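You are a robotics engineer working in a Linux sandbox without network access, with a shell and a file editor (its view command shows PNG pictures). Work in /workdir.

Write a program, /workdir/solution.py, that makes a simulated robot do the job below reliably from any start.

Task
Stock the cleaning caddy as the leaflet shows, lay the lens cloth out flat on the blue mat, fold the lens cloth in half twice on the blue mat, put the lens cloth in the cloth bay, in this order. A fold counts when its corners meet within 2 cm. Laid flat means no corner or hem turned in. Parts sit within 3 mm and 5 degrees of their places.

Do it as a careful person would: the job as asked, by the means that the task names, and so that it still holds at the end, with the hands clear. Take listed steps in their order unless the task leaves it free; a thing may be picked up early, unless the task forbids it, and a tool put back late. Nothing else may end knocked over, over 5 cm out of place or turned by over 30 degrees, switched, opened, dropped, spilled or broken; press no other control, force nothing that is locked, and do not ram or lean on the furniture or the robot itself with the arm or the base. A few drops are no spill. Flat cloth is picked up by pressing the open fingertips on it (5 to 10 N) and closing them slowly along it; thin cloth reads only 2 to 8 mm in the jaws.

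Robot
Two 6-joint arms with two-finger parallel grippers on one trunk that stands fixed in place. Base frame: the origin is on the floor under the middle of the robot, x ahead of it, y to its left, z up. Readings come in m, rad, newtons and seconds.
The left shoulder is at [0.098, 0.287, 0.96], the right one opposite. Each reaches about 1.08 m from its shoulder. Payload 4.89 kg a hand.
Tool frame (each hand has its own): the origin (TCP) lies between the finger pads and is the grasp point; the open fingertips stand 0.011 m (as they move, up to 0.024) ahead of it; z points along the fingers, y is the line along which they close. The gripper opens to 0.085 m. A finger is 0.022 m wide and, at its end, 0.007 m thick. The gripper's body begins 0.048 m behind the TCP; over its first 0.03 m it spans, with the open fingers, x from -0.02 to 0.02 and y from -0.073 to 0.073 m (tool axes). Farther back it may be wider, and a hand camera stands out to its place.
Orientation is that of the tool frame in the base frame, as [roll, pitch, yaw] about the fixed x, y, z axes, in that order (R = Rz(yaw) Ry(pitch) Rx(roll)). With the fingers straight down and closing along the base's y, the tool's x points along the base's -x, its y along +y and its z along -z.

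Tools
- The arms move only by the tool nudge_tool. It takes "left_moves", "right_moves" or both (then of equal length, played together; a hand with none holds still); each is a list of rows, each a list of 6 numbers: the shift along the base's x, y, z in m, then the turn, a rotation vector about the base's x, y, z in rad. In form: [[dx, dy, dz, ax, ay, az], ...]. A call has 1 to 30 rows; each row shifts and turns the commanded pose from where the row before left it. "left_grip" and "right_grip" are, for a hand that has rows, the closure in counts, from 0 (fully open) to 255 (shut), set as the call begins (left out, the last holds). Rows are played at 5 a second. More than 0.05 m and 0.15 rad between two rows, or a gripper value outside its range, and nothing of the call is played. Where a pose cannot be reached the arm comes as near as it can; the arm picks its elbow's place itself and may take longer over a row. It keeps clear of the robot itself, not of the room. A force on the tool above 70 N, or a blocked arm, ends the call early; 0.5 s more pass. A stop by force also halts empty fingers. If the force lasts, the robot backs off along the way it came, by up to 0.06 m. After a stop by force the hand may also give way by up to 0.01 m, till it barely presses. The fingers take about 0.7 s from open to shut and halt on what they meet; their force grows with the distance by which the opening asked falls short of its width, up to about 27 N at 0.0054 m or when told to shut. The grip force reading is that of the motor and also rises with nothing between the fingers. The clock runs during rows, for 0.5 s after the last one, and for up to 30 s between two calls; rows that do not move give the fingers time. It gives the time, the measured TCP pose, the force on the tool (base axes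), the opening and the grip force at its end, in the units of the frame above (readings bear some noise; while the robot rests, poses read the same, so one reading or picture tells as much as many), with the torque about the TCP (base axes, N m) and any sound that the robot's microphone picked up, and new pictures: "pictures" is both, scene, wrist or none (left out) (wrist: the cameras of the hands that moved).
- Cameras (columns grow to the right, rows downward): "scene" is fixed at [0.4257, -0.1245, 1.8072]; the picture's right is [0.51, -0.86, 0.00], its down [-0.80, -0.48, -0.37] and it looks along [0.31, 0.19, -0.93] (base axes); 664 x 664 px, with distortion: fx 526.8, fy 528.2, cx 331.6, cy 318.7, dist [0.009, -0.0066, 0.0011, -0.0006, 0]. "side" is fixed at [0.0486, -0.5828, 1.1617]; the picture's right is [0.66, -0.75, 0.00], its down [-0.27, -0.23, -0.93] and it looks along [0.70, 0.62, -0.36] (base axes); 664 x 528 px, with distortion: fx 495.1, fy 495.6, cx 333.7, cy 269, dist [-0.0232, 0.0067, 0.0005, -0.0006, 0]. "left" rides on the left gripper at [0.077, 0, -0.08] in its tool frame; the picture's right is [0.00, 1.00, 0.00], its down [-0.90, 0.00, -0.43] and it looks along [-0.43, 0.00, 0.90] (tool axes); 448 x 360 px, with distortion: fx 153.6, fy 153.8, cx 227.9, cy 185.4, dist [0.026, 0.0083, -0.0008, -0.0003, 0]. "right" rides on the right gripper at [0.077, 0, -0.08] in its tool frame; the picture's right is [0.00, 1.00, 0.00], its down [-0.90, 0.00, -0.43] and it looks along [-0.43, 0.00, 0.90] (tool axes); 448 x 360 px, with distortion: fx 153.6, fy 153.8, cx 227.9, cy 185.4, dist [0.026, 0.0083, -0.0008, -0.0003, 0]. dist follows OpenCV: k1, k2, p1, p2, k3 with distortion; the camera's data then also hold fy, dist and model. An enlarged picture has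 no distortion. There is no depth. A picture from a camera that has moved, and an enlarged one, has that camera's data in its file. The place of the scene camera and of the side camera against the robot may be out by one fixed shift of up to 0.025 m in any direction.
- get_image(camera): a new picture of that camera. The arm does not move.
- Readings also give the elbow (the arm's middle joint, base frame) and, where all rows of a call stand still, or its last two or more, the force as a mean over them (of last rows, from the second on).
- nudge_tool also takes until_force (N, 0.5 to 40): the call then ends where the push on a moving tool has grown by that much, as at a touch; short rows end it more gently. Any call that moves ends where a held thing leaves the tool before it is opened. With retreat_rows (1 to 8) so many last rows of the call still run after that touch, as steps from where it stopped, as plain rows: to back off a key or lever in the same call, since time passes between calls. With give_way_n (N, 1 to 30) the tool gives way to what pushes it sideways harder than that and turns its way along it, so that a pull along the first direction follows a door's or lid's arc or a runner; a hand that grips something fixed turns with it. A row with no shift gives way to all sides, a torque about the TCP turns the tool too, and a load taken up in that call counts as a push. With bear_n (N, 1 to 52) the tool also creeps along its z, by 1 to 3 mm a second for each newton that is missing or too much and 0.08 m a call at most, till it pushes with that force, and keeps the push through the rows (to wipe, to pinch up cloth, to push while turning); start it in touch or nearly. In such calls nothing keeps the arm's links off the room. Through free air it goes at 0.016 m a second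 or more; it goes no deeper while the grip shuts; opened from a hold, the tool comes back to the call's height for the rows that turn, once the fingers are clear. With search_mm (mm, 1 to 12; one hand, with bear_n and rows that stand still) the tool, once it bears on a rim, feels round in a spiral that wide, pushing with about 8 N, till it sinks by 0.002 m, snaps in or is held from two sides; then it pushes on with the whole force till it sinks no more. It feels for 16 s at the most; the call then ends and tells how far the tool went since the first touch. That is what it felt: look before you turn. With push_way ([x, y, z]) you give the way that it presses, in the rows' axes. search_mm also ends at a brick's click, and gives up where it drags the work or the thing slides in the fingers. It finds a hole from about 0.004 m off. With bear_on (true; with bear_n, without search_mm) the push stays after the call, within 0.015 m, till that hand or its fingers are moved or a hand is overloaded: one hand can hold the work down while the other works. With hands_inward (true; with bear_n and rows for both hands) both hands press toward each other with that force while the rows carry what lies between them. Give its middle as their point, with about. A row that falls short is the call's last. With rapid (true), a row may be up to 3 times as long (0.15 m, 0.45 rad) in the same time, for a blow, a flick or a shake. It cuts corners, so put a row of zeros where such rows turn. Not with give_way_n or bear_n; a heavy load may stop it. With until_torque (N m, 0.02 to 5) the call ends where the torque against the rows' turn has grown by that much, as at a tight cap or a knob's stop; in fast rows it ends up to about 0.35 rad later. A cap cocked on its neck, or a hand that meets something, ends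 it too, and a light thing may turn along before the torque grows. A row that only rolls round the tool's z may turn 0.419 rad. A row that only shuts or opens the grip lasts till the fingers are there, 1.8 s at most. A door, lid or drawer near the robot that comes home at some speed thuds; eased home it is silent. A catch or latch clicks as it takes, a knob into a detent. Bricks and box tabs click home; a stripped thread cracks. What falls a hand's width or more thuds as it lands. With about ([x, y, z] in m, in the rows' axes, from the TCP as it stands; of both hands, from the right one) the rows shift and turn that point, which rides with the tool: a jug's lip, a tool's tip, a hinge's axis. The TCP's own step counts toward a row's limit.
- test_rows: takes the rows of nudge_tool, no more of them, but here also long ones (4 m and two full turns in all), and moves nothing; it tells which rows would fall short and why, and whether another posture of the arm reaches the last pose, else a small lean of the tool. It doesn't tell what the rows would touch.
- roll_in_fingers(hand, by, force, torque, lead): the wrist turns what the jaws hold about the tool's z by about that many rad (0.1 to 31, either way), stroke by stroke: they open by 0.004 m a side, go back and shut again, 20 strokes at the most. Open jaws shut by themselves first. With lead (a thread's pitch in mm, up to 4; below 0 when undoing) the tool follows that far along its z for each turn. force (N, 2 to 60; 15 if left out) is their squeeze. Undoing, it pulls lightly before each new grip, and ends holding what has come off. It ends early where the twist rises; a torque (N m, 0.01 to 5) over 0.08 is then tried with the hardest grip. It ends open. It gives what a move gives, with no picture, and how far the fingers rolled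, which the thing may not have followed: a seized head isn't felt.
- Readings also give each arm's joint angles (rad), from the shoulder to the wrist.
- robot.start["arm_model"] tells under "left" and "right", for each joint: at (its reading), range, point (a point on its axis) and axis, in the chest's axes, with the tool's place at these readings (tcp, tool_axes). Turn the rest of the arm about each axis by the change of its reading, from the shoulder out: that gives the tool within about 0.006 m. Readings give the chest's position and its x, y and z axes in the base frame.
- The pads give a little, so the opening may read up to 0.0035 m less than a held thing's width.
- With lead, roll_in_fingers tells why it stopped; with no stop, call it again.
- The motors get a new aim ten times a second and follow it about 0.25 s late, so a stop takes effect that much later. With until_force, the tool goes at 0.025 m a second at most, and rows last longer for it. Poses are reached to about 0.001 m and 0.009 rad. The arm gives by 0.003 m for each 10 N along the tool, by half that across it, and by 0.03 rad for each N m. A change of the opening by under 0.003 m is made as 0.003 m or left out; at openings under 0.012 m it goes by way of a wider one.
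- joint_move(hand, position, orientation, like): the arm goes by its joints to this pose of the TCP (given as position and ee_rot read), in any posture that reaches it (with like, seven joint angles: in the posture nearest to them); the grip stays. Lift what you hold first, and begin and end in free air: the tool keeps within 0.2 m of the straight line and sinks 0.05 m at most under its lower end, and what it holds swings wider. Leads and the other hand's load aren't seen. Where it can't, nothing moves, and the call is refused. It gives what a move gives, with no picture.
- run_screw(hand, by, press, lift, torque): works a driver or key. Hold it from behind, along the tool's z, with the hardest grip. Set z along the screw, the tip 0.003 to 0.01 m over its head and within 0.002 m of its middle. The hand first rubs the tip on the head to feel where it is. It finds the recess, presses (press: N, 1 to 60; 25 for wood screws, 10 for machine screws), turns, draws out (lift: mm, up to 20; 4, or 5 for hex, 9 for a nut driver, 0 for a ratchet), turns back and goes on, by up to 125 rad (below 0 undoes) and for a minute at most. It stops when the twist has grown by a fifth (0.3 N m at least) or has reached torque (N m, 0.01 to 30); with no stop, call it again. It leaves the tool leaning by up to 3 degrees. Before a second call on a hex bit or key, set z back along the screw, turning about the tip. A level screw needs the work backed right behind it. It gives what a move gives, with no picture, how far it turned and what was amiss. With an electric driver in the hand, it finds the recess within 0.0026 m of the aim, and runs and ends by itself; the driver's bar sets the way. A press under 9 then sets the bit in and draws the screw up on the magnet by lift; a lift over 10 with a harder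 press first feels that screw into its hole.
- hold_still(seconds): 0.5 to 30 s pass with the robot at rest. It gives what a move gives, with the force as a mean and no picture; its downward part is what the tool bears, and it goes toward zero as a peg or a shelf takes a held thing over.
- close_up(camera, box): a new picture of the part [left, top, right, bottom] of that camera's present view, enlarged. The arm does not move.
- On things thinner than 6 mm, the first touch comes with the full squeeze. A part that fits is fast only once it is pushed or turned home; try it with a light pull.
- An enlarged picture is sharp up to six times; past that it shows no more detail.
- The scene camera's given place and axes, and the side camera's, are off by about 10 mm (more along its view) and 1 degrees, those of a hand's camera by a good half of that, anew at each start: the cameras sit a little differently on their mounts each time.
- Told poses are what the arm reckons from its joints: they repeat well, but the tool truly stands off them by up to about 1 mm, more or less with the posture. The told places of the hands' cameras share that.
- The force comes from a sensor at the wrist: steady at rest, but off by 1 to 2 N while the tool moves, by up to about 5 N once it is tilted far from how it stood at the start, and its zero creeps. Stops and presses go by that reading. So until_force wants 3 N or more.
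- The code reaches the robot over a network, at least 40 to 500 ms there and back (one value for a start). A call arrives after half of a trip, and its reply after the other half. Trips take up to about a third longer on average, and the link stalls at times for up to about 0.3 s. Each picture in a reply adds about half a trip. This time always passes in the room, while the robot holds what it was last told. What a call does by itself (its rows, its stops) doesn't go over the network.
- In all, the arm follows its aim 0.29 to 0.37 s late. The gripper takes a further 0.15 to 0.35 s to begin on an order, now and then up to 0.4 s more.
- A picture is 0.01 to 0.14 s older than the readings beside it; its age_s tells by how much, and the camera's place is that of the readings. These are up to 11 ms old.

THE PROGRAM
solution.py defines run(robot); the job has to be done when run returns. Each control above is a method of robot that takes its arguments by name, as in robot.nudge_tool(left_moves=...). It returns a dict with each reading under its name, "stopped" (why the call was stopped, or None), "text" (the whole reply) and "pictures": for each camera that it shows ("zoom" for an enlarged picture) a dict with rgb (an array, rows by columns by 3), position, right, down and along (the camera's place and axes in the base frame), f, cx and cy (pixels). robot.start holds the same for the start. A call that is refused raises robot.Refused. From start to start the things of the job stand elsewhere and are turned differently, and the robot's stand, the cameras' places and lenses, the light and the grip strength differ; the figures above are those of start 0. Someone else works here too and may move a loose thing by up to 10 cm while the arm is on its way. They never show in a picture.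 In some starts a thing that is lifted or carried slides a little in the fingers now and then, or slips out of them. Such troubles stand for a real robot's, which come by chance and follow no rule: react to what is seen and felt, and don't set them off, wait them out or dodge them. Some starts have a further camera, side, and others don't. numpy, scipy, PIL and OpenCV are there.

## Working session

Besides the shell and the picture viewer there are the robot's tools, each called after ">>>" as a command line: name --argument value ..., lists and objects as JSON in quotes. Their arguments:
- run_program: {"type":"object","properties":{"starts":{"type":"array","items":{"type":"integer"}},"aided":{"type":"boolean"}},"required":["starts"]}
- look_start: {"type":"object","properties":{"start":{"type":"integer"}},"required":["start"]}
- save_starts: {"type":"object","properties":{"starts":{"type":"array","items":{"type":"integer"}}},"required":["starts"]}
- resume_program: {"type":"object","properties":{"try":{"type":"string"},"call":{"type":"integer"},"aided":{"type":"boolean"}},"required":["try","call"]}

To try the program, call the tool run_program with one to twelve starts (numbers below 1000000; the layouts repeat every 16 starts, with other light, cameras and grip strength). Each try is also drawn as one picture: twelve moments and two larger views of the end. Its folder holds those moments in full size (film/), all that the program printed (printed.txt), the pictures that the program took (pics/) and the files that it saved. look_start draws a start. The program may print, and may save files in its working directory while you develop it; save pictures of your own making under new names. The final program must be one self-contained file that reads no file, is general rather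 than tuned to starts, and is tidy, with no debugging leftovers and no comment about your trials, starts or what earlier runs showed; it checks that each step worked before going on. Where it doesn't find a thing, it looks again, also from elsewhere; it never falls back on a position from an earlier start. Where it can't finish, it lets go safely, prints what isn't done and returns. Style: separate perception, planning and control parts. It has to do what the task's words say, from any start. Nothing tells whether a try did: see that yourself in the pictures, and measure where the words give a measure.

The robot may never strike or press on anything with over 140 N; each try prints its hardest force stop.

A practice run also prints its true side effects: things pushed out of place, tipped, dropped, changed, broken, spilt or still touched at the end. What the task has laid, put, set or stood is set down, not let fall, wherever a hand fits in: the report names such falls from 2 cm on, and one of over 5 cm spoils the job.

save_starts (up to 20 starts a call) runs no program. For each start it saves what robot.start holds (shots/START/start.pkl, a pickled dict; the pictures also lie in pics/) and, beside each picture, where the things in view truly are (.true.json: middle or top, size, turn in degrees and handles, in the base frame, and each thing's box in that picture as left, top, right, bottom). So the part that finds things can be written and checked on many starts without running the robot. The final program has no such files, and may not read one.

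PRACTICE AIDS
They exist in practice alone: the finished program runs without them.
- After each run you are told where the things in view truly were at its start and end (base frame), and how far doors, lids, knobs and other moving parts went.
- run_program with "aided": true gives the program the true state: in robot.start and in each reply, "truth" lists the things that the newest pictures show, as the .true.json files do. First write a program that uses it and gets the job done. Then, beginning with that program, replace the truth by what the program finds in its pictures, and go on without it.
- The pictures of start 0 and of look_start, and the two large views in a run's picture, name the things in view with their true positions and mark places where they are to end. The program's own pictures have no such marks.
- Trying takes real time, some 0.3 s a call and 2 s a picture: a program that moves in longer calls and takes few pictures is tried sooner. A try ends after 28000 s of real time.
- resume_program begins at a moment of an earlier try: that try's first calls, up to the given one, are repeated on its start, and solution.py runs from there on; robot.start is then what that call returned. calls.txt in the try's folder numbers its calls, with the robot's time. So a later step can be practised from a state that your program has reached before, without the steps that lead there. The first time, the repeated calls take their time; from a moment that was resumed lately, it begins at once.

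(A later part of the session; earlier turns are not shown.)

```bash
cd /workdir && cat src/s_control.py src/m_arm.py dev/dbg.py dev/cb.py dev/ck.py
```

```text
# ---------------------------------------------------------------- control: hands and cameras

class Trouble(Exception):
    """A step that did not work and cannot be put right."""


class Body:
    """The robot's hands and cameras, with their newest readings."""

    def __init__(self, robot):
        self.robot = robot
        self.readings = dict(robot.start)
        self.mounts = {camera: np.zeros(6) for camera in MOUNT_ERROR}
        self.first_views = {camera: self.view(camera) for camera in self.mounts}

    def note(self, reply):
        self.readings.update({key: value for key, value in reply.items() if key.startswith(HANDS)})
        return reply

    def state(self, hand):
        axes = Rotation.from_euler("xyz", self.readings[hand + "_ee_rot"]).as_matrix()
        return HandState(np.array(self.readings[hand + "_position"], float), axes, self.opening(hand))

    def pose(self, hand):
        state = self.state(hand)
        across = np.cross(-UP, state.axes[:, 2])
        lean = unit(across) * np.arctan2(norm(across), -state.axes[2, 2])
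        yaw = bearing(-(turn(-lean) @ state.axes)[:, 0])
        return Pose(state.position, usable_yaw(hand, state.position, yaw), lean)

    def tip(self, hand):
        return self.pose(hand).tip

    def opening(self, hand):
        return self.readings[hand + "_opening"]

    def force(self, hand):
        return np.array(self.readings[hand + "_force"], float)

    def view(self, camera, point=None, radius=None):
        """A new picture; with a point, an enlarged one of what lies within the radius round it."""
        hand = self.state(camera) if camera in HANDS else None
        if point is None:
            picture = self.robot.get_image(camera=camera)["pictures"][camera]
        else:
            first = self.first_views[camera]
            if hand:
                point = first.hand.position + first.hand.axes @ hand.axes.T @ (point - hand.position)
            picture = self.robot.close_up(camera=camera, box=first.box(point, radius))["pictures"]["zoom"]
        return View(picture, self.mounts[camera], hand)

    def play(self, rows, openings=None, **options):
        """Play rows for one hand or both; gives the reason if they were stopped."""
        grips = {hand + "_grip": int(np.clip(round(255 * (1 - opening / STROKE)), 0, 255))
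                 for hand, opening in (openings or {}).items()}
        for first in range(0, max(map(len, rows.values())), 30):
            moves = {hand + "_moves": np.asarray(part[first:first + 30], float).tolist() for hand, part in rows.items()}
            reply = self.note(self.robot.nudge_tool(**moves, **grips, **options))
            if reply["stopped"]:
                return reply["stopped"]
        return None

    def rows_for(self, ways, step, spin):
        """Rows that take each hand through its list of poses, the hands in time with each other."""
        rows = {hand: [] for hand in ways}
        now = {hand: self.pose(hand) for hand in ways}
        for poses in zip(*ways.values()):
            goal = dict(zip(ways, poses))
            count = int(max(max(norm(goal[h].position - now[h].position) / step,
                                np.hypot(goal[h].yaw - now[h].yaw, norm(goal[h].lean - now[h].lean)) / spin)
                            for h in ways)) + 1
            for hand in ways:
                between = [now[hand].toward(goal[hand], k / count) for k in range(count + 1)]
                rows[hand] += [np.r_[b.position - a.position, Rotation.from_matrix(b.axes @ a.axes.T).as_rotvec()]
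                               for a, b in zip(between, between[1:])]
            now = goal
        return rows

    def move(self, ways, openings=None, step=0.045, spin=0.14, rest=0, **options):
        """Take the hands through their poses; gives the reason if they did not get there."""
        rows = self.rows_for(ways, step, spin)
        stopped = self.play({hand: part + [np.zeros(6)] * rest for hand, part in rows.items()}, openings, **options)
        if not stopped and any(norm(self.pose(hand).position - ways[hand][-1].position) > 0.015 for hand in ways):
            return "the arm fell short"
        return stopped

    def shift(self, shifts, count, openings=None, **options):
        rows = {hand: [np.r_[np.asarray(shift, float) / count, 0, 0, 0]] * count for hand, shift in shifts.items()}
        return self.play(rows, openings, **options)

    def stay(self, hands, count=1, openings=None, **options):
        return self.shift({hand: np.zeros(3) for hand in hands}, count, openings, **options)

    def jaws(self, openings):
        return self.stay(openings, 1, openings)

    def travel(self, goals, openings=None):
        """Take the hands straight to their goals, one after the other if they would meet."""
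        for hands in order_of_going({hand: self.pose(hand) for hand in HANDS}, goals):
            stopped = self.move({hand: [goals[hand]] for hand in hands}, openings and {hand: openings[hand] for hand in hands})
            if stopped:
                return stopped
        return None

    def park(self, hands=HANDS):
        """Up, and back to where the arms hide nothing from the scene camera."""
        low = {hand: self.pose(hand) for hand in hands if self.tip(hand)[2] < 0.9}
        if low:
            self.move({hand: [tips_at(hand, at(now.tip, 0.92), now.yaw, now.lean)] for hand, now in low.items()})
        return self.travel({hand: parked(hand) for hand in hands})

# ---------------------------------------------------------------- planning: poses and reach

FINGERS_DOWN = np.diag([-1.0, 1.0, -1.0])


@dataclass
class Pose:
    """A hand's pose: fingers down, turned by yaw (0: closing along y, camera toward the robot), then leant."""
    position: np.ndarray
    yaw: float
    lean: np.ndarray = field(default_factory=lambda: np.zeros(3))

    @property
    def axes(self):
        return turn(self.lean) @ about_z(self.yaw) @ FINGERS_DOWN

    @property
    def tip(self):
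        return self.position + TIP * self.axes[:, 2]

    def shifted(self, shift):
        return Pose(self.position + shift, self.yaw, self.lean)

    def raised(self, height):
        return self.shifted(UP * height)

    def toward(self, other, share):
        return Pose(self.position + share * (other.position - self.position),
                    self.yaw + share * (other.yaw - self.yaw), self.lean + share * (other.lean - self.lean))


def leaning(direction, angle):
    """The lean that tips the hand's body toward a direction."""
    return np.cross(UP, unit(direction)) * angle


def arm_root(hand):
    return np.array([0.06, 0.42 * SIDE[hand], 0.96])


def arm_bearing(hand, point):
    """The direction of the arm's plane when its wrist stands over the point."""
    way = (np.asarray(point)[:2] - arm_root(hand)[:2])
    return bearing(way) + SIDE[hand] * np.arcsin(min(1.0, 0.134 / norm(way)))


def usable_yaw(hand, point, yaw):
    """The same turn of the hand, counted from the middle of the wrist's range."""
    middle = arm_bearing(hand, point)
    return middle + wrap(yaw - middle)


def wrist_joints(hand, pose):
    """The forearm's end, the two wrist joints after it, and the direction of the arm's plane."""
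    fingers = pose.axes[:, 2]
    second = pose.position - 0.242 * fingers
    plane = heading(arm_bearing(hand, second))
    across = np.cross(UP, plane)
    first = second - 0.1 * unit(np.cross(fingers, across))
    return first + 0.134 * SIDE[hand] * across, first, second, plane


def stretch(hand, pose):
    """How far the arm is stretched in a pose: 1 with a straight elbow."""
    return norm(wrist_joints(hand, pose)[0] - arm_root(hand)) / (UPPER_ARM + FOREARM)


def arm_balls(hand, pose):
    """Middles and radii of balls that fill the arm from the elbow to the fingers."""
    end, first, second, plane = wrist_joints(hand, pose)
    way = end - arm_root(hand)
    length = norm(way)
    along = min(UPPER_ARM, (UPPER_ARM ** 2 - FOREARM ** 2 + length ** 2) / (2 * length))
    elbow = arm_root(hand) + unit(way) * along + np.cross(unit(way), np.cross(UP, plane)) * np.sqrt(UPPER_ARM ** 2 - along ** 2)
    x, y, z = pose.axes.T
    links = ((elbow, end, 0.05), (end, first + 0.1 * (first - end), 0.05), (first, second + 0.2 * (second - first), 0.05),
             (second, pose.position - 0.1 * z, 0.045), (pose.position - 0.07 * z - 0.05 * y, pose.position - 0.07 * z + 0.05 * y, 0.025),
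             (pose.position - 0.08 * z, pose.position - 0.08 * z + 0.08 * x, 0.03))
    return np.vstack([np.linspace(a, b, 6) for a, b, _ in links]), np.repeat([radius for _, _, radius in links], 6)


def arms_apart(poses):
    """The gap between the two arms in these poses."""
    (left, left_radii), (right, right_radii) = (arm_balls(hand, poses[hand]) for hand in HANDS)
    return (norm(left[:, None] - right) - left_radii[:, None] - right_radii).min()


def order_of_going(starts, goals):
    """Which hands go at a time, so that the arms keep clear of each other on the way to their goals."""
    def merit(order):
        poses, gaps = dict(starts), [0.01]
        for hands in order:
            gaps += [arms_apart({**poses, **{hand: starts[hand].toward(goals[hand], share) for hand in hands}})
                     for share in np.linspace(0.05, 0.95, 19)]
            poses.update({hand: goals[hand] for hand in hands})
        return min(gaps) - 0.001 * len(order)

    singly = [(hand,) for hand in goals]
    return max(([tuple(goals)], singly, singly[::-1]), key=merit)


def overwound(hand, pose):
    """How far a pose's yaw lies beyond the wrist's range."""
    roll = pose.yaw - bearing(wrist_joints(hand, pose)[3])
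    return roll - np.clip(roll, -2.98, 2.98)


def in_reach(hand, pose):
    return stretch(hand, pose) < 0.975 and not overwound(hand, pose)


def tips_at(hand, tip, yaw, lean=(0.0, 0.0, 0.0), level=False):
    """The pose with the shut fingertips at a point, leant back only as far as the arm's reach demands.

    With `level` the added lean keeps both fingertips at one height.
    """
    back = arm_bearing(hand, tip)
    if level:
        back += wrap(yaw - back, np.pi / 2)
    for angle in np.arange(0, 1.45, 0.02):
        pose = Pose(np.asarray(tip, float), yaw, np.asarray(lean, float) + leaning(-heading(back), angle))
        pose = pose.shifted(-TIP * pose.axes[:, 2])
        if stretch(hand, pose) < 0.975:
            break
    return pose


def tip_setback(opening):
    """How far the fingertips stand behind their shut place at this opening."""
    return 0.011 * (opening / STROKE) ** 2.7


def parked(hand):
    return Pose(np.array([0.42, 0.5 * SIDE[hand], 1.05]), 0.0)


import builtins, os, pickle, time
np.set_printoptions(precision=4, suppress=True, linewidth=170)
_log=open('log.txt','w')
def log(*a): builtins.print(*a,file=_log,flush=True)
def variant(): return int(os.getcwd().split('start')[-1].split('_')[0])//16
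TRUTH={}; CLOCK=[0,0]
class Spy:
    def __init__(s,r): s._r=r; s.start=r.start; s.Refused=r.Refused; s._n(r.start)
    limit=staticmethod(lambda x:0)
    def _n(s,x):
        for t in x.get('truth') or []: TRUTH[t['name']]=t
        if 'clock' in x: CLOCK[0]=x['clock']
        if x.get('stopped') and 'as much as was asked' not in x['stopped']: log('   [%d %.0f] stopped:'%(CLOCK[1],CLOCK[0]),x['stopped'][:100])
        s.limit(x)
        s.text=x.get('text','')
        if 'short' in s.text and not x.get('stopped'): log('   [%d] text:'%CLOCK[1],s.text[:400].replace('\n',' '))
        return x
    def __getattr__(s,n):
        f=getattr(s._r,n)
        def g(**k): CLOCK[1]+=1; return s._n(f(**k))
        return g
def own(): return np.array(TRUTH['lens cloth']['own_corners'])
def cl(tag=''):
    t=TRUTH['lens cloth']; log('[%d %.0f]'%(CLOCK[1],CLOCK[0]),tag,'cloth',t['own_corners'],t.get('lies_open'),t.get('top_z'))
def save(name,v): cv2.imwrite(name+'.png',v.rgb[:,:,::-1].astype(np.uint8))
def topview(v,P,rad,z=0.744,n=500):
    a=np.linspace(rad,-rad,n); X,Y=np.meshgrid(P[0]+a,P[1]+a,indexing='ij')
    return v.sample(v.pixel(np.stack([X,Y,X*0+z],-1))).astype(np.uint8)
def top(b,name,P,rad=0.25):
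    v=b.view('scene',P,rad*1.2); cl(name); cv2.imwrite(name+'.png',topview(v,P,rad)[:,:,::-1])
def wz(b,name,h='left'): save(name,b.view(h,b.tip(h),0.05))
def err(p,tag):
    t=TRUTH[p.kind.name]; log('[%d %.0f]'%(CLOCK[1],CLOCK[0]),tag,p.kind.name,'%.2f'%p.score,np.round((p.foot+p.axes[:,2]*p.kind.height/2-t['centre'])*1000,1),'tilt',t['tilt'])
def cad(b,tag,goal=None):
    t=TRUTH['cleaning caddy']; c=b.caddy
    log('[%d %.0f]'%(CLOCK[1],CLOCK[0]),tag,'caddy %.2f'%c.score,c.pose,'top %.4f'%c.top,'err',np.round((c.pose[:2]-t['centre'][:2])*1000,1),round(np.degrees(c.pose[2])-t['yaw'],1),goal)
VIEWS=[]
_view=Body.view
def _v(self,camera,*a):
    v=_view(self,camera,*a); VIEWS.append((CLOCK[1],camera,v,dict(TRUTH))); return v
Body.view=_v
def dump(bench=None):
    out=[dict(call=c,camera=k,rgb=v.rgb.astype(np.uint8),position=v.told_place,right=v.told_axes[:,0],down=v.told_axes[:,1],along=v.told_axes[:,2],f=v.focal[0],fy=v.focal[1],cx=v.centre[0]+.5,cy=v.centre[1]+.5,dist=v.dist,mount=v.mount,hand=v.hand and (v.hand.position,v.hand.axes,v.hand.opening),truth=t) for c,k,v,t in VIEWS]
    pickle.dump(dict(views=out,mat=bench and bench.mat),open('views.pkl','wb'))
def level(bench): return bench.mat[3]+CLOTH_THICKNESS
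NS=[0]
def look(b,bench,tag,z=None,M=None):
    b.park(); z=z or level(bench)
    c=find_cloth(b.view('scene'),z); v=b.view('scene',c.middle,0.26); c=find_cloth(v,z); cl(tag)
    K=c.outline[c.corners]; T=own()
    log('   spread %.3f'%c.spread,'chords',np.array([norm(s[0]-s[-1]) for s in c.sides]),'rect',np.round(cv2.minAreaRect(c.outline[:,:2].astype(np.float32))[1],3),'folds',len(c.folds),'gaps',np.round([norm(T[i]-T[j])*1000 for i,j in ((0,3),(1,2),(0,1),(2,3),(0,2),(1,3))]),'err',np.array([norm((T-k)[:,:2]).min() for k in K])*1000)
    M=bench.point(0,0) if M is None else M; im=topview(v,M,0.25).copy()
    for k in T: cv2.circle(im,(int((M[1]+.25-k[1])*1000),int((M[0]+.25-k[0])*1000)),4,(255,0,0),1)
    NS[0]+=1; cv2.imwrite('t%d%s.png'%(NS[0],tag),im[:,:,::-1]); return c
def rise(b,d=np.zeros(3)): b.move({h:[b.pose(h).shifted(d*0.01+UP*0.03),tips_at(h,b.tip(h)+UP*0.09,b.pose(h).yaw,b.pose(h).lean)] for h in HANDS},step=0.02)
def spots(c,side,inside,aside):
    out=[]
    for k,e in ((side[0],unit(side[-1]-side[0])),(side[-1],unit(side[0]-side[-1]))):
        n=np.cross(UP,unit(side[-1]-side[0]))
        p=c.edge(k+e*0.03+n*max(inside,0.02),-e)+e*aside
        out.append(c.edge(p,-n)+n*inside)
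    return out
def side_toward(c,d): return max(c.sides,key=lambda s:s.mean(0)@d)
def wpic(b,h,tag,r=0.05):
    NS[0]+=1; save('w%d%s'%(NS[0],tag),b.view(h,b.tip(h),r))
def peek(b,tag,P,rad=0.25,z=0.745):
    v=b.view('scene',at(P,z),rad*1.1); cl(tag); im=topview(v,P,rad,z).copy()
    for j,k in enumerate(own()): cv2.putText(im,'ABCD'[j],(int((P[1]+rad-k[1])*250/rad)-4,int((P[0]+rad-k[0])*250/rad)+4),0,0.4,(255,0,0),1)
    NS[0]+=1; cv2.imwrite('t%d%s.png'%(NS[0],tag),im[:,:,::-1]); return v
def setup(robot,clear=True,caddy=False):
    robot=Spy(robot); b=Body(robot); bench=Bench(b); M=TRUTH['blue mat']['top']; bench.mat=np.array([M[0],M[1],0,M[2]])
    b.move({'right':[parked('right')],'left':[Pose(np.array([0.55,0.45,1.0]),0.0)]},step=0.14,rapid=True); b.view('scene')
    if clear:
        ps=[TRUTH[k.name] for k in KINDS if k.name in TRUTH and TRUTH[k.name]['centre'][1]<own()[0][1]+0.07]
        for t in sorted(ps,key=lambda t:t['centre'][0]):
            P=np.array(t['centre']); P[2]-=0.024*('blower' in t['name']); y=wrap(np.radians(t['yaw'])+np.pi/2,np.pi/2) if 'tissue' in t['name'] else 0.0
            p=tips_at('left',at(P,P[2]+0.003),y); b.move({'left':[p.raised(0.12),p.raised(0.1),p]},{'left':0.065},step=0.12,spin=0.4,rapid=True); b.jaws({'left':0})
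            b.move({'left':[p.raised(0.13),Pose(np.array([0.48,P[1]+0.05,0.93]),y)]},step=0.14,rapid=True); b.jaws({'left':0.065})
    return b,bench,int(os.getcwd().split('start')[-1])
PAR={}
def cors(cs,views):
    T=own(); log('[%d %.0f] corners'%(CLOCK[1],CLOCK[0]))
    for c in cs:
        j=norm(T-c.point).argmin(); log('    ',c.point,'in %.0f ang %.0f notch %.2f side %d'%(np.degrees(c.inward),np.degrees(c.angle),c.notch,c.side),c.unfolded[:2],'ABCD'[j],np.round((c.point-T[j])*1000,1) if norm(c.point-T[j])<0.02 else '')

def shot(bench,c):
    v=VIEWS[-1][2]; T=own(); NS[0]+=1
    tag='r1' if c.spread>0.7 else 'f1' if c.folded(1) else ('f2' if bench.caddy is None or caddy_gap(bench.caddy.pose,c.middle[None])>0 else 're') if c.folded(2) else 'x'
    cl(tag); log('   spread %.3f'%c.spread,'chords',np.array([norm(s[0]-s[-1]) for s in c.sides]),'size',c.size,'folds',len(c.folds),'gaps',np.round([norm(T[i]-T[j])*1000 for i,j in ((0,3),(1,2),(0,1),(2,3),(0,2),(1,3))]),'bulge %.3f %.3f'%(c.bulge(-AHEAD),c.bulge(AHEAD)))
    M=c.middle; r=0.24 if c.size[1]>0.2 else 0.13; im=topview(v,M,r).copy()
    for j,k in enumerate(T): cv2.circle(im,(int((M[1]+r-k[1])*250/r),int((M[0]+r-k[0])*250/r)),4,((255,0,0),(0,160,0),(0,0,0),(255,0,255))[j],1)
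    cv2.imwrite('t%d%s.png'%(NS[0],tag),im[:,:,::-1])
def gaps(tag):
    T=own(); f=lambda v:'(%3.0f %3.0f %3.0f)'%tuple(v*1000); D=norm(T[:,None]-T)
    if D.max()>0.2: log('GAP %-4s'%tag,'D-A',f(T[3]-T[0]),'C-B',f(T[2]-T[1]))
    else: log('GAP %-4s'%tag,'rel B: C',f(T[2]-T[1]),'D',f(T[3]-T[1]),'A',f(T[0]-T[1]),'zB %.0f'%(T[1,2]*1000-742),'max xy %.0f xyz %.0f'%(norm((T[:,None]-T)[...,:2]).max()*1000,D.max()*1000))
def plog(b,hands):
    b.robot.get_image(camera=list(hands)[-1]); T=own()
    log('PINCH',[b.opening(h) for h in hands],*['ABCD'[j]+h[0]+str(np.round((T[j]-b.tip(h))*1000).astype(int)) for h in hands for j in range(4) if norm(T[j]-b.tip(h))<0.06])
def shot(bench,c):
    v=VIEWS[-1][2]; T=own(); NS[0]+=1
    tag='r1' if c.spread>0.7 else 'f1' if c.folded(1) else 'f2' if c.size[1]<0.21 else 'x'
    log('[%d %.0f]'%(CLOCK[1],CLOCK[0]),tag,'spread %.3f'%c.spread,'open',TRUTH['lens cloth'].get('lies_open'),'chords',np.array([norm(s[0]-s[-1]) for s in c.sides]).round(3),'size',c.size.round(3),'flat',c.flat)
    if tag!='x': gaps(tag)
    M=c.middle; r=0.24 if tag in('r1','x') else 0.18 if tag=='f1' else 0.11; im=topview(v,M,r).copy()
    for j,k in enumerate(T): cv2.circle(im,(int((M[1]+r-k[1])*250/r),int((M[0]+r-k[0])*250/r)),4,((255,0,0),(0,160,0),(0,0,0),(255,0,255))[j],1)
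    cv2.imwrite('t%d%s.png'%(NS[0],tag),im[:,:,::-1])
BASE=dict(corner={'left':(0.019,0.003,0.0016),'right':(0.012,0.006,0.0012)},x1=0.141,reach1=(0.008,0.028),dx1=0.0,h1=0.015,rel1=0.06,sweep1=0.0,ha=0.007,sweepa=0.025,tol=0.04,
  aside2=(0.015,0.015),z2=0.0,dx2=-0.002,th2=1.0,reach2=0.008,t2=0.5,top2=0.112,h2=0.006,rel2=0.05,
  th=0.8,ins=0.03,w3=0.04,dz3=0.0,slice=0.0,lift3=0.0,end3=0.055,t3=0.7,aside3=(0.018,0.044),drag3=0.0,h3=0.014,rel3=0.028)
def transfer(bench,c,o):
    PAR.update(BASE); PAR.update(o); log('VARIANT',o); b=bench.body; top=scoop_up(bench,c)
    if top:
        b.view('right'); gaps('hang')
        end=replace(top,middle=bench.point(-0.07,local(top.middle,bench.mat)[1],CLOTH_THICKNESS),angle=np.pi/2,tilt=-PAR['t3'])
        if lay_down(b,top,end,-AHEAD,0.15-PAR['ins'],PAR['h3'],PAR['drag3']): let_go(b,HANDS,opening=PAR['rel3'])
    put_cloth_down(bench); return survey_cloth(bench,3)
```

```bash
cd /workdir && cat src/t_stock.py
```

```text
# ---------------------------------------------------------------- the job: getting to know the bench

DOWN = [0.0, 0.0, -1.0]


class Bench:
    """What is known of the things on the bench, and the looks that bring it up to date."""

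    def __init__(self, body):
        self.body = body
        self.mat = None
        self.edge = None
        self.caddy = None
        self.loose = {}
        self.stocked = []
        self.fallen = set()
        self.heap = np.zeros((0, 3))

    @property
    def height(self):
        return self.mat[3] - MAT_THICKNESS

    def point(self, x, y, z=0.0):
        """A point given from the middle of the mat."""
        return placed([x, y, z], self.mat, self.mat[3])

    def on_bench(self, point):
        x, y, _ = local(point, self.mat)
        return -0.25 < x < 0.3 and abs(y) < 0.8

    def caddy_at(self, pose, slack):
        return norm((self.caddy.pose - pose)[:2]) < slack and abs(wrap(self.caddy.pose[2] - pose[2])) < 5 * slack

    def obstacles(self, without=None):
        parts = [*self.loose.values(), *map(self.caddy.seated, self.stocked)]
        return [part for part in parts if part.kind is not without]

    def floor(self, point):
        """The height of the bench or the mat at a point."""
        return self.mat[3] if abs(local(point, self.mat)[:2]).max() < MAT / 2 else self.height

    def relief(self, without=None):
        shapes = [points for part in self.obstacles(without) for _, points in part.pieces()]
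        shapes += [placed(rectangle(0, 0, (MAT, MAT), 0), self.mat, self.mat[3]), placed(LEAFLET, self.mat, self.height),
                   placed(rectangle(0, 0, CADDY, 0), self.caddy.pose, self.caddy.top), self.heap]
        return Relief(self.mat, filter(len, shapes))

    def free_spots(self, near, relief):
        """Level places with room round them, the nearest to a point first."""
        spots = [self.point(x, y) for x in np.arange(-0.1, 0.11, 0.025) for y in np.arange(-0.1, 0.56, 0.025)
                 if abs(y - MAT / 2) > 0.03]
        spots = [at(spot, self.floor(spot)) for spot in spots
                 if relief.lack(np.vstack([circle(*spot[:2], radius, spot[2] + 0.003, 24) for radius in (0.02, 0.045, 0.07)])) < 0]
        return sorted(spots, key=lambda spot: norm(spot - near))

    def measure(self):
        """Find the mat, and from it and the fingers how the cameras truly sit."""
        body = self.body
        for _ in range(3):
            body.park()
            self.mat = find_mat(body.view("scene"))
            if self.mat is None:
                continue
            views = [body.view("scene", self.point(0, 0), 0.3)]
            for x, y, z, yaw in ((-0.12, 0.22, 0.26, -1.4), (-0.1, 0.17, 0.22, 0.0), (-0.1, 0.14, 0.22, 1.4)):
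                body.move({hand: [Pose(self.point(x, SIDE[hand] * y, z), SIDE[hand] * yaw)] for hand in HANDS},
                          {hand: STROKE for hand in HANDS}, rest=1)
                views += [body.view(hand) for hand in HANDS]
            if calibrate(views, self.mat, body.mounts) > 0.12:
                self.edge = find_bench_edge(views[0], self.mat); log('edge',self.edge)
                return
        raise Trouble("the blue mat was not found")

    def look_for_caddy(self):
        body = self.body
        body.park()
        for attempt in range(3):
            rough = search_caddy(body.view("scene"), self.point(0, -0.25), (0.22, 0.45), self.mat[3] + CADDY_HEIGHT - 0.001, self.stocked)
            caddy = fit_caddy(rough, body.view("scene", rough.point(0, 0), 0.22), 0.004, self.stocked)
            if caddy.score > 0.7:
                self.caddy = caddy
                return
            view = self.look_down("right", self.point(-0.1, -0.2 * attempt))
            caddy = search_caddy(view, self.point(0, -0.25), (0.22, 0.45), rough.top, self.stocked)
            body.park()
            if caddy.score > 0.6:
                self.caddy = caddy
                return
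        raise Trouble("the caddy was not found")

    def look_down(self, hand, point, yaw=np.pi * 0.9):
        """A hand's picture of the bench round a point, from high above it."""
        self.body.move({hand: [tips_at(hand, at(point, self.height + 0.25), SIDE[hand] * -yaw)]}, {hand: STROKE}, rest=1)
        return self.body.view(hand)

    def check_caddy(self, view):
        """Bring the caddy's pose up to date from a hand's view; tells whether it was seen."""
        caddy = fit_caddy(self.caddy, view, 0.008, self.stocked)
        if caddy.score < 0.45:
            caddy = search_caddy(view, self.caddy.pose, (0.13, 0.13), self.caddy.top, self.stocked)
        if caddy.score >= 0.45:
            self.caddy = caddy
        return caddy.score >= 0.45

    def look_for_parts(self):
        """Find all parts that are not in their wells: by the scene camera, then from the hand."""
        body = self.body
        body.park()
        self.loose = {}
        for look in (lambda: body.view("scene", self.point(-0.02, 0.4), 0.3),
                     lambda: body.view("scene", self.point(0, 0), 0.3),
                     lambda: self.look_down("left", self.point(-0.1, 0.15)),
                     lambda: self.look_down("left", self.point(-0.1, 0.45)),
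                     lambda: self.look_down("left", self.point(0.0, 0.3), 0.0)):
            view = look()
            self.find_parts([kind for kind in KINDS if kind not in self.stocked and kind not in self.loose], view)
            if len(self.loose) + len(self.stocked) == len(KINDS):
                return

    def find_parts(self, kinds, view):
        """Search a view for parts, the plainest first, each keeping the others off its place."""
        for kind in sorted(kinds, key=lambda kind: (kind in self.fallen, sum(colour == "white" for colour, _ in kind.pieces))):
            others = self.obstacles(kind)

            def free(spot, in_caddy):
                return (self.on_bench(spot) and (caddy_gap(self.caddy.pose, spot[None]) < 0) == in_caddy
                        and all(part.distance(at(spot, part.middle[2])) > 0.008 for part in others))

            ways = [(self.height, False, False)]
            if kind in self.fallen:
                ways += [(self.height, False, True), *product((self.caddy.top, self.caddy.top - WELL_DEPTH), [True], (False, True))]
            parts = [search(kind, view, floor, partial(free, in_caddy=in_caddy), lying) for floor, in_caddy, lying in ways]
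            part = min(filter(None, parts), key=worst_last, default=None)
            if part and part.score > SURE:
                beside = caddy_gap(self.caddy.pose, part.middle[None]) > 0
                self.loose[kind] = replace(part, foot=part.foot + UP * beside * (self.floor(part.middle) - self.height))
                err(self.loose[kind],'found')

    def look_for_heap(self):
        view = self.body.view("scene")
        outlines = blobs(view.likeness("yellow") > 0.6, 300)
        if outlines:
            self.heap = view.on_plane(outlines[0], self.height + 0.008) + UP * 0.008


# ---------------------------------------------------------------- the job: stocking the caddy

def at_height(pose, z):
    return pose.raised(z - pose.position[2])


def move_caddy(body, bench, goal, slack):
    """Take the caddy with the right hand and bring it to a pose: the empty one is lifted, the full one is drawn."""
    def plan():
        found = plan_drag("right", bench.caddy, caddy_route(bench.caddy.pose, goal, bench.mat), bench.stocked, bench.obstacles())
        if found is None:
            raise Trouble("no grip on the caddy is free")
        return found

    for _ in range(8):
        before = bench.caddy
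        if bench.caddy_at(goal, slack):
            return
        (first, *_), _, opening = plan()
        body.move({"right": [tips_at("right", first.tip + UP * 0.13, first.yaw, first.lean)]}, {"right": opening}, rest=1)
        if bench.check_caddy(body.view("right")) and norm((bench.caddy.pose - before.pose)[:2]) < 0.01:
            poses, width, opening = plan()
            body.move({"right": [poses[0].raised(0.03)]}, {"right": opening}, step=0.03)
            if not body.move({"right": poses[:1]}, until_force=8):
                body.jaws({"right": 0.0})
                if abs(body.opening("right") - width) < 0.005:
                    lift = 0.012 if not bench.stocked else 0.001 if bench.floor(before.point(0, 0)) > bench.height else 0.006
                    body.move({"right": [poses[0].raised(lift)]}, step=0.006)
                    log('lifted',body.force('right'),body.readings['right_wrist_torque'],CLOCK)
                    body.move({"right": [pose.raised(lift) for pose in poses[1:]]}, step=0.032, spin=0.13, until_force=20)
                    log('dragged',body.force('right'),body.readings['right_wrist_torque'],body.opening('right'),CLOCK)
                    body.move({"right": [at_height(body.pose("right"), poses[0].position[2] + 0.001)]}, until_force=9)
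                body.jaws({"right": opening})
            body.move({"right": [body.pose("right").raised(0.03)]})
        bench.look_for_caddy()
        cad(bench,'after drag',goal)
    raise Trouble("the caddy could not be brought to its place")


class Grasp:
    """A part in the left hand, watched by that hand's camera."""

    def __init__(self, body, part):
        self.body, self.kind = body, part.kind
        state = body.state("left")
        self.part = replace(part, foot=part.foot - state.axes[:, 1] * part.in_frame(state).middle[1])
        self.held = self.part.in_frame(state)
        self.first_view = self.look()

    def look(self):
        return self.body.view("left", self.body.tip("left"), 0.07)

    def holds(self):
        """Whether the part is still in the fingers; finds how it sits there."""
        if self.body.opening("left") < 0.0015:
            return False
        self.held = slippage(self.part, self.first_view, self.look())
        err(replace(self.held.carried(self.body.state('left')),score=self.held.score),'  held %.1f deg %s'%(np.degrees(np.arccos(min(1,self.held.carried(self.body.state('left')).axes[2,2]))),(self.held.middle-self.part.in_frame(self.first_view.hand).middle).round(3)))
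        return self.held.score > 0.3

    def let_go(self, play):
        """Open a little and rise clear of the part."""
        body = self.body
        body.jaws({"left": body.opening("left") + 2 * play})
        top = self.held.carried(body.state("left")).middle[2] + self.kind.height / 2
        body.move({"left": [body.pose("left").raised(max(0.03, top + 0.02 - body.tip("left")[2]))]}, step=0.03, rest=1)


def hover_over(body, bench, pose, opening):
    """Go over all that stands on the bench to a place above a pose."""
    ceiling = max(0.1 + bench.height, *(part.middle[2] + part.kind.height / 2 for part in bench.obstacles())) + 0.025
    way = [tips_at("left", at(p.tip, max(ceiling, p.tip[2])), p.yaw, p.lean) for p in (body.pose("left"), pose)]
    return body.move({"left": way}, {"left": opening}, rest=1)


def take_part(body, bench, kind):
    """Grip a part with the left hand. Gives the grasp and the hand's turn at the well, or None if it was not there."""
    part, obstacles = bench.loose[kind], bench.obstacles(kind)
    if part.upright:
        plan = plan_transfer("left", part, bench.caddy.seated(kind), obstacles)
    else:
        plan = plan_pick_up("left", part, obstacles, bench.relief(kind))
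    if plan is None:
        raise Trouble(f"the {kind.name} or its well is out of reach")
    opening = plan.width + 0.014
    hover_over(body, bench, plan.grip if part.upright else Pose(part.middle, plan.grip.yaw), opening if part.upright else STROKE)
    seen = locate(part, body.view("left", part.middle, 0.075), 0.012)
    err(seen,'seen'); log('  plan',plan.grip.yaw,pitch_of(plan.grip),plan.put_yaw,hand_clearance(plan.grip,opening,obstacles))
    if seen.score < SURE:
        bench.fallen.add(kind)
        return None
    turning = seen.axes @ part.axes.T
    grip = Pose(seen.foot + turning @ (plan.grip.position - part.foot), plan.grip.yaw + bearing(turning[:, 0]), turning @ plan.grip.lean)
    way = [at_height(grip, body.pose("left").position[2] - 0.012), grip]
    if kind in bench.fallen:
        body.move({"left": way[:1]}, {"left": opening})
        body.move({"left": way[1:]}, until_force=6)
    else:
        body.move({"left": way}, step=0.025)
    body.jaws({"left": 0.0})
    log('  grip',body.opening('left'),plan.width,body.readings['left_finger_force'],body.force('left'),body.pose('left').position-grip.position)
    if abs(body.opening("left") - plan.width) > 0.005 or norm(body.pose("left").position - grip.position) > 0.008:
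        body.jaws({"left": opening})
        body.move({"left": way[:1]}, step=0.03)
        return None
    del bench.loose[kind]
    return Grasp(body, seen), plan.put_yaw


def carry(body, bench, grasp, goal):
    """Bring the held part over the pose that `goal` gives for it, with a look at it before the caddy and at the end."""
    for _ in range(4):
        held, relief = grasp.held, bench.relief()
        way = carry_way("left", held, body.opening("left"), body.pose("left"), goal(held), relief)
        apart = [caddy_gap(bench.caddy.pose, pose.position[None]) > 0.07 for pose in way]
        leg = way[:apart.index(False)] if apart[1] and not apart[-1] else way
        log('  way',[int(1000*(held.carried(p).middle[2]-held.kind.height/2-bench.height)) for p in leg])
        stopped = body.move({"left": leg}, step=0.03, rest=1)
        if not grasp.holds():
            return False
        if not stopped and leg is way and norm(goal(grasp.held).position - goal(held).position) < 0.01:
            return True
    return False


def set_down(body, bench, grasp):
    """Put the held part on a free place of the bench."""
    relief, now = bench.relief(), body.pose("left")
    spots = bench.free_spots(now.position, relief)

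    def goal(held):
        return plan_set_down("left", held, now, spots, relief) or at_height(now, bench.height + 0.03)

    log('  set down',goal(grasp.held))
    carry(body, bench, grasp, goal)
    put_down_here(body, bench, grasp)


def put_down_here(body, bench, grasp):
    if body.opening("left") > 0.0015:
        body.move({"left": [at_height(body.pose("left"), bench.height + 0.015)]}, until_force=4)
    grasp.let_go(0.007)
    bench.fallen.add(grasp.kind)


def put_part(body, bench, grasp, yaw):
    """Carry the held part to its well and stand it in; tells whether it went home."""
    kind = grasp.kind

    def home(held):
        turning = wrap(bench.caddy.pose[2] + np.pi / 2 - yaw, np.pi / 2) if kind.length else 0.0
        return standing_up(held, bench.caddy.seated(kind).foot, yaw + turning)

    def short():
        return body.pose("left").position[2] - home(grasp.held).position[2]

    for _ in range(2):
        if not carry(body, bench, grasp, home):
            put_down_here(body, bench, grasp)
            return False
        bench.check_caddy(body.view("left"))
        cad(bench,'  wrist')
        goal = home(grasp.held)
        if hand_clearance(goal, body.opening("left") + 0.008, bench.obstacles()) < 0:
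            break
        body.move({"left": [at_height(goal, body.pose("left").position[2] - 0.005), goal.raised(WELL_DEPTH + 0.008)]}, step=0.015)
        body.move({"left": [goal.raised(-0.005)]}, until_force=6)
        log('  depth left',body.pose('left').position-goal.position,body.force('left'))
        if short() > WELL_DEPTH - 0.006:
            body.stay(["left"], 3, bear_n=8, search_mm=6, push_way=DOWN)
            log('  searched',body.pose('left').position-goal.position,body.force('left'))
        if short() < WELL_DEPTH - 0.006:
            felt_home = abs(short()) < 0.004 and grasp.holds() and abs(short()) < 0.004
            grasp.let_go(0.004)
            seat = bench.caddy.seated(kind)
            seen = locate(seat, body.view("left", seat.middle, 0.075), 0.004)
            err(seen,'  seated %s'%felt_home)
            if seen.score > (0.25 if felt_home else 0.4):
                bench.stocked.append(kind)
                return True
            bench.fallen.add(kind)
            return False
        body.move({"left": [body.pose("left").raised(HEADROOM)]}, step=0.01)
    set_down(body, bench, grasp)
    return False


def stock_part(body, bench, kind):
    for _ in range(9):
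        part = bench.loose.get(kind)
        if part and part.upright and norm(part.foot - bench.caddy.seated(kind).foot) < 0.004:
            bench.stocked.append(bench.loose.pop(kind).kind)
            return
        taken = part and take_part(body, bench, kind)
        if taken and taken[1] is None:
            set_down(body, bench, taken[0])
        elif taken and put_part(body, bench, *taken):
            return
        elif not part:
            bench.fallen.add(kind)
        log('AGAIN',kind.name)
        bench.look_for_caddy()
        bench.look_for_parts()
    raise Trouble(f"the {kind.name} is not in its well")


def stock_caddy(body, bench):
    """Bring the caddy within the left hand's reach and stock it."""
    bench.look_for_caddy()
    bench.look_for_heap()
    bench.look_for_parts()
    occupied = np.vstack([bench.heap] + [part.ring(0, part.kind.radius) for part in bench.loose.values()])
    move_caddy(body, bench, stocking_place(bench.mat, occupied), 0.02)
    for kind in KINDS:
        stock_part(body, bench, kind)


def clear_mat(body, bench):
    """Draw the caddy off the mat, to the right, with its bay toward the robot."""
    bench.look_for_caddy()
    move_caddy(body, bench, np.array([*bench.point(-0.04, -0.38)[:2], bench.mat[2] - np.pi / 2]), 0.025)
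```

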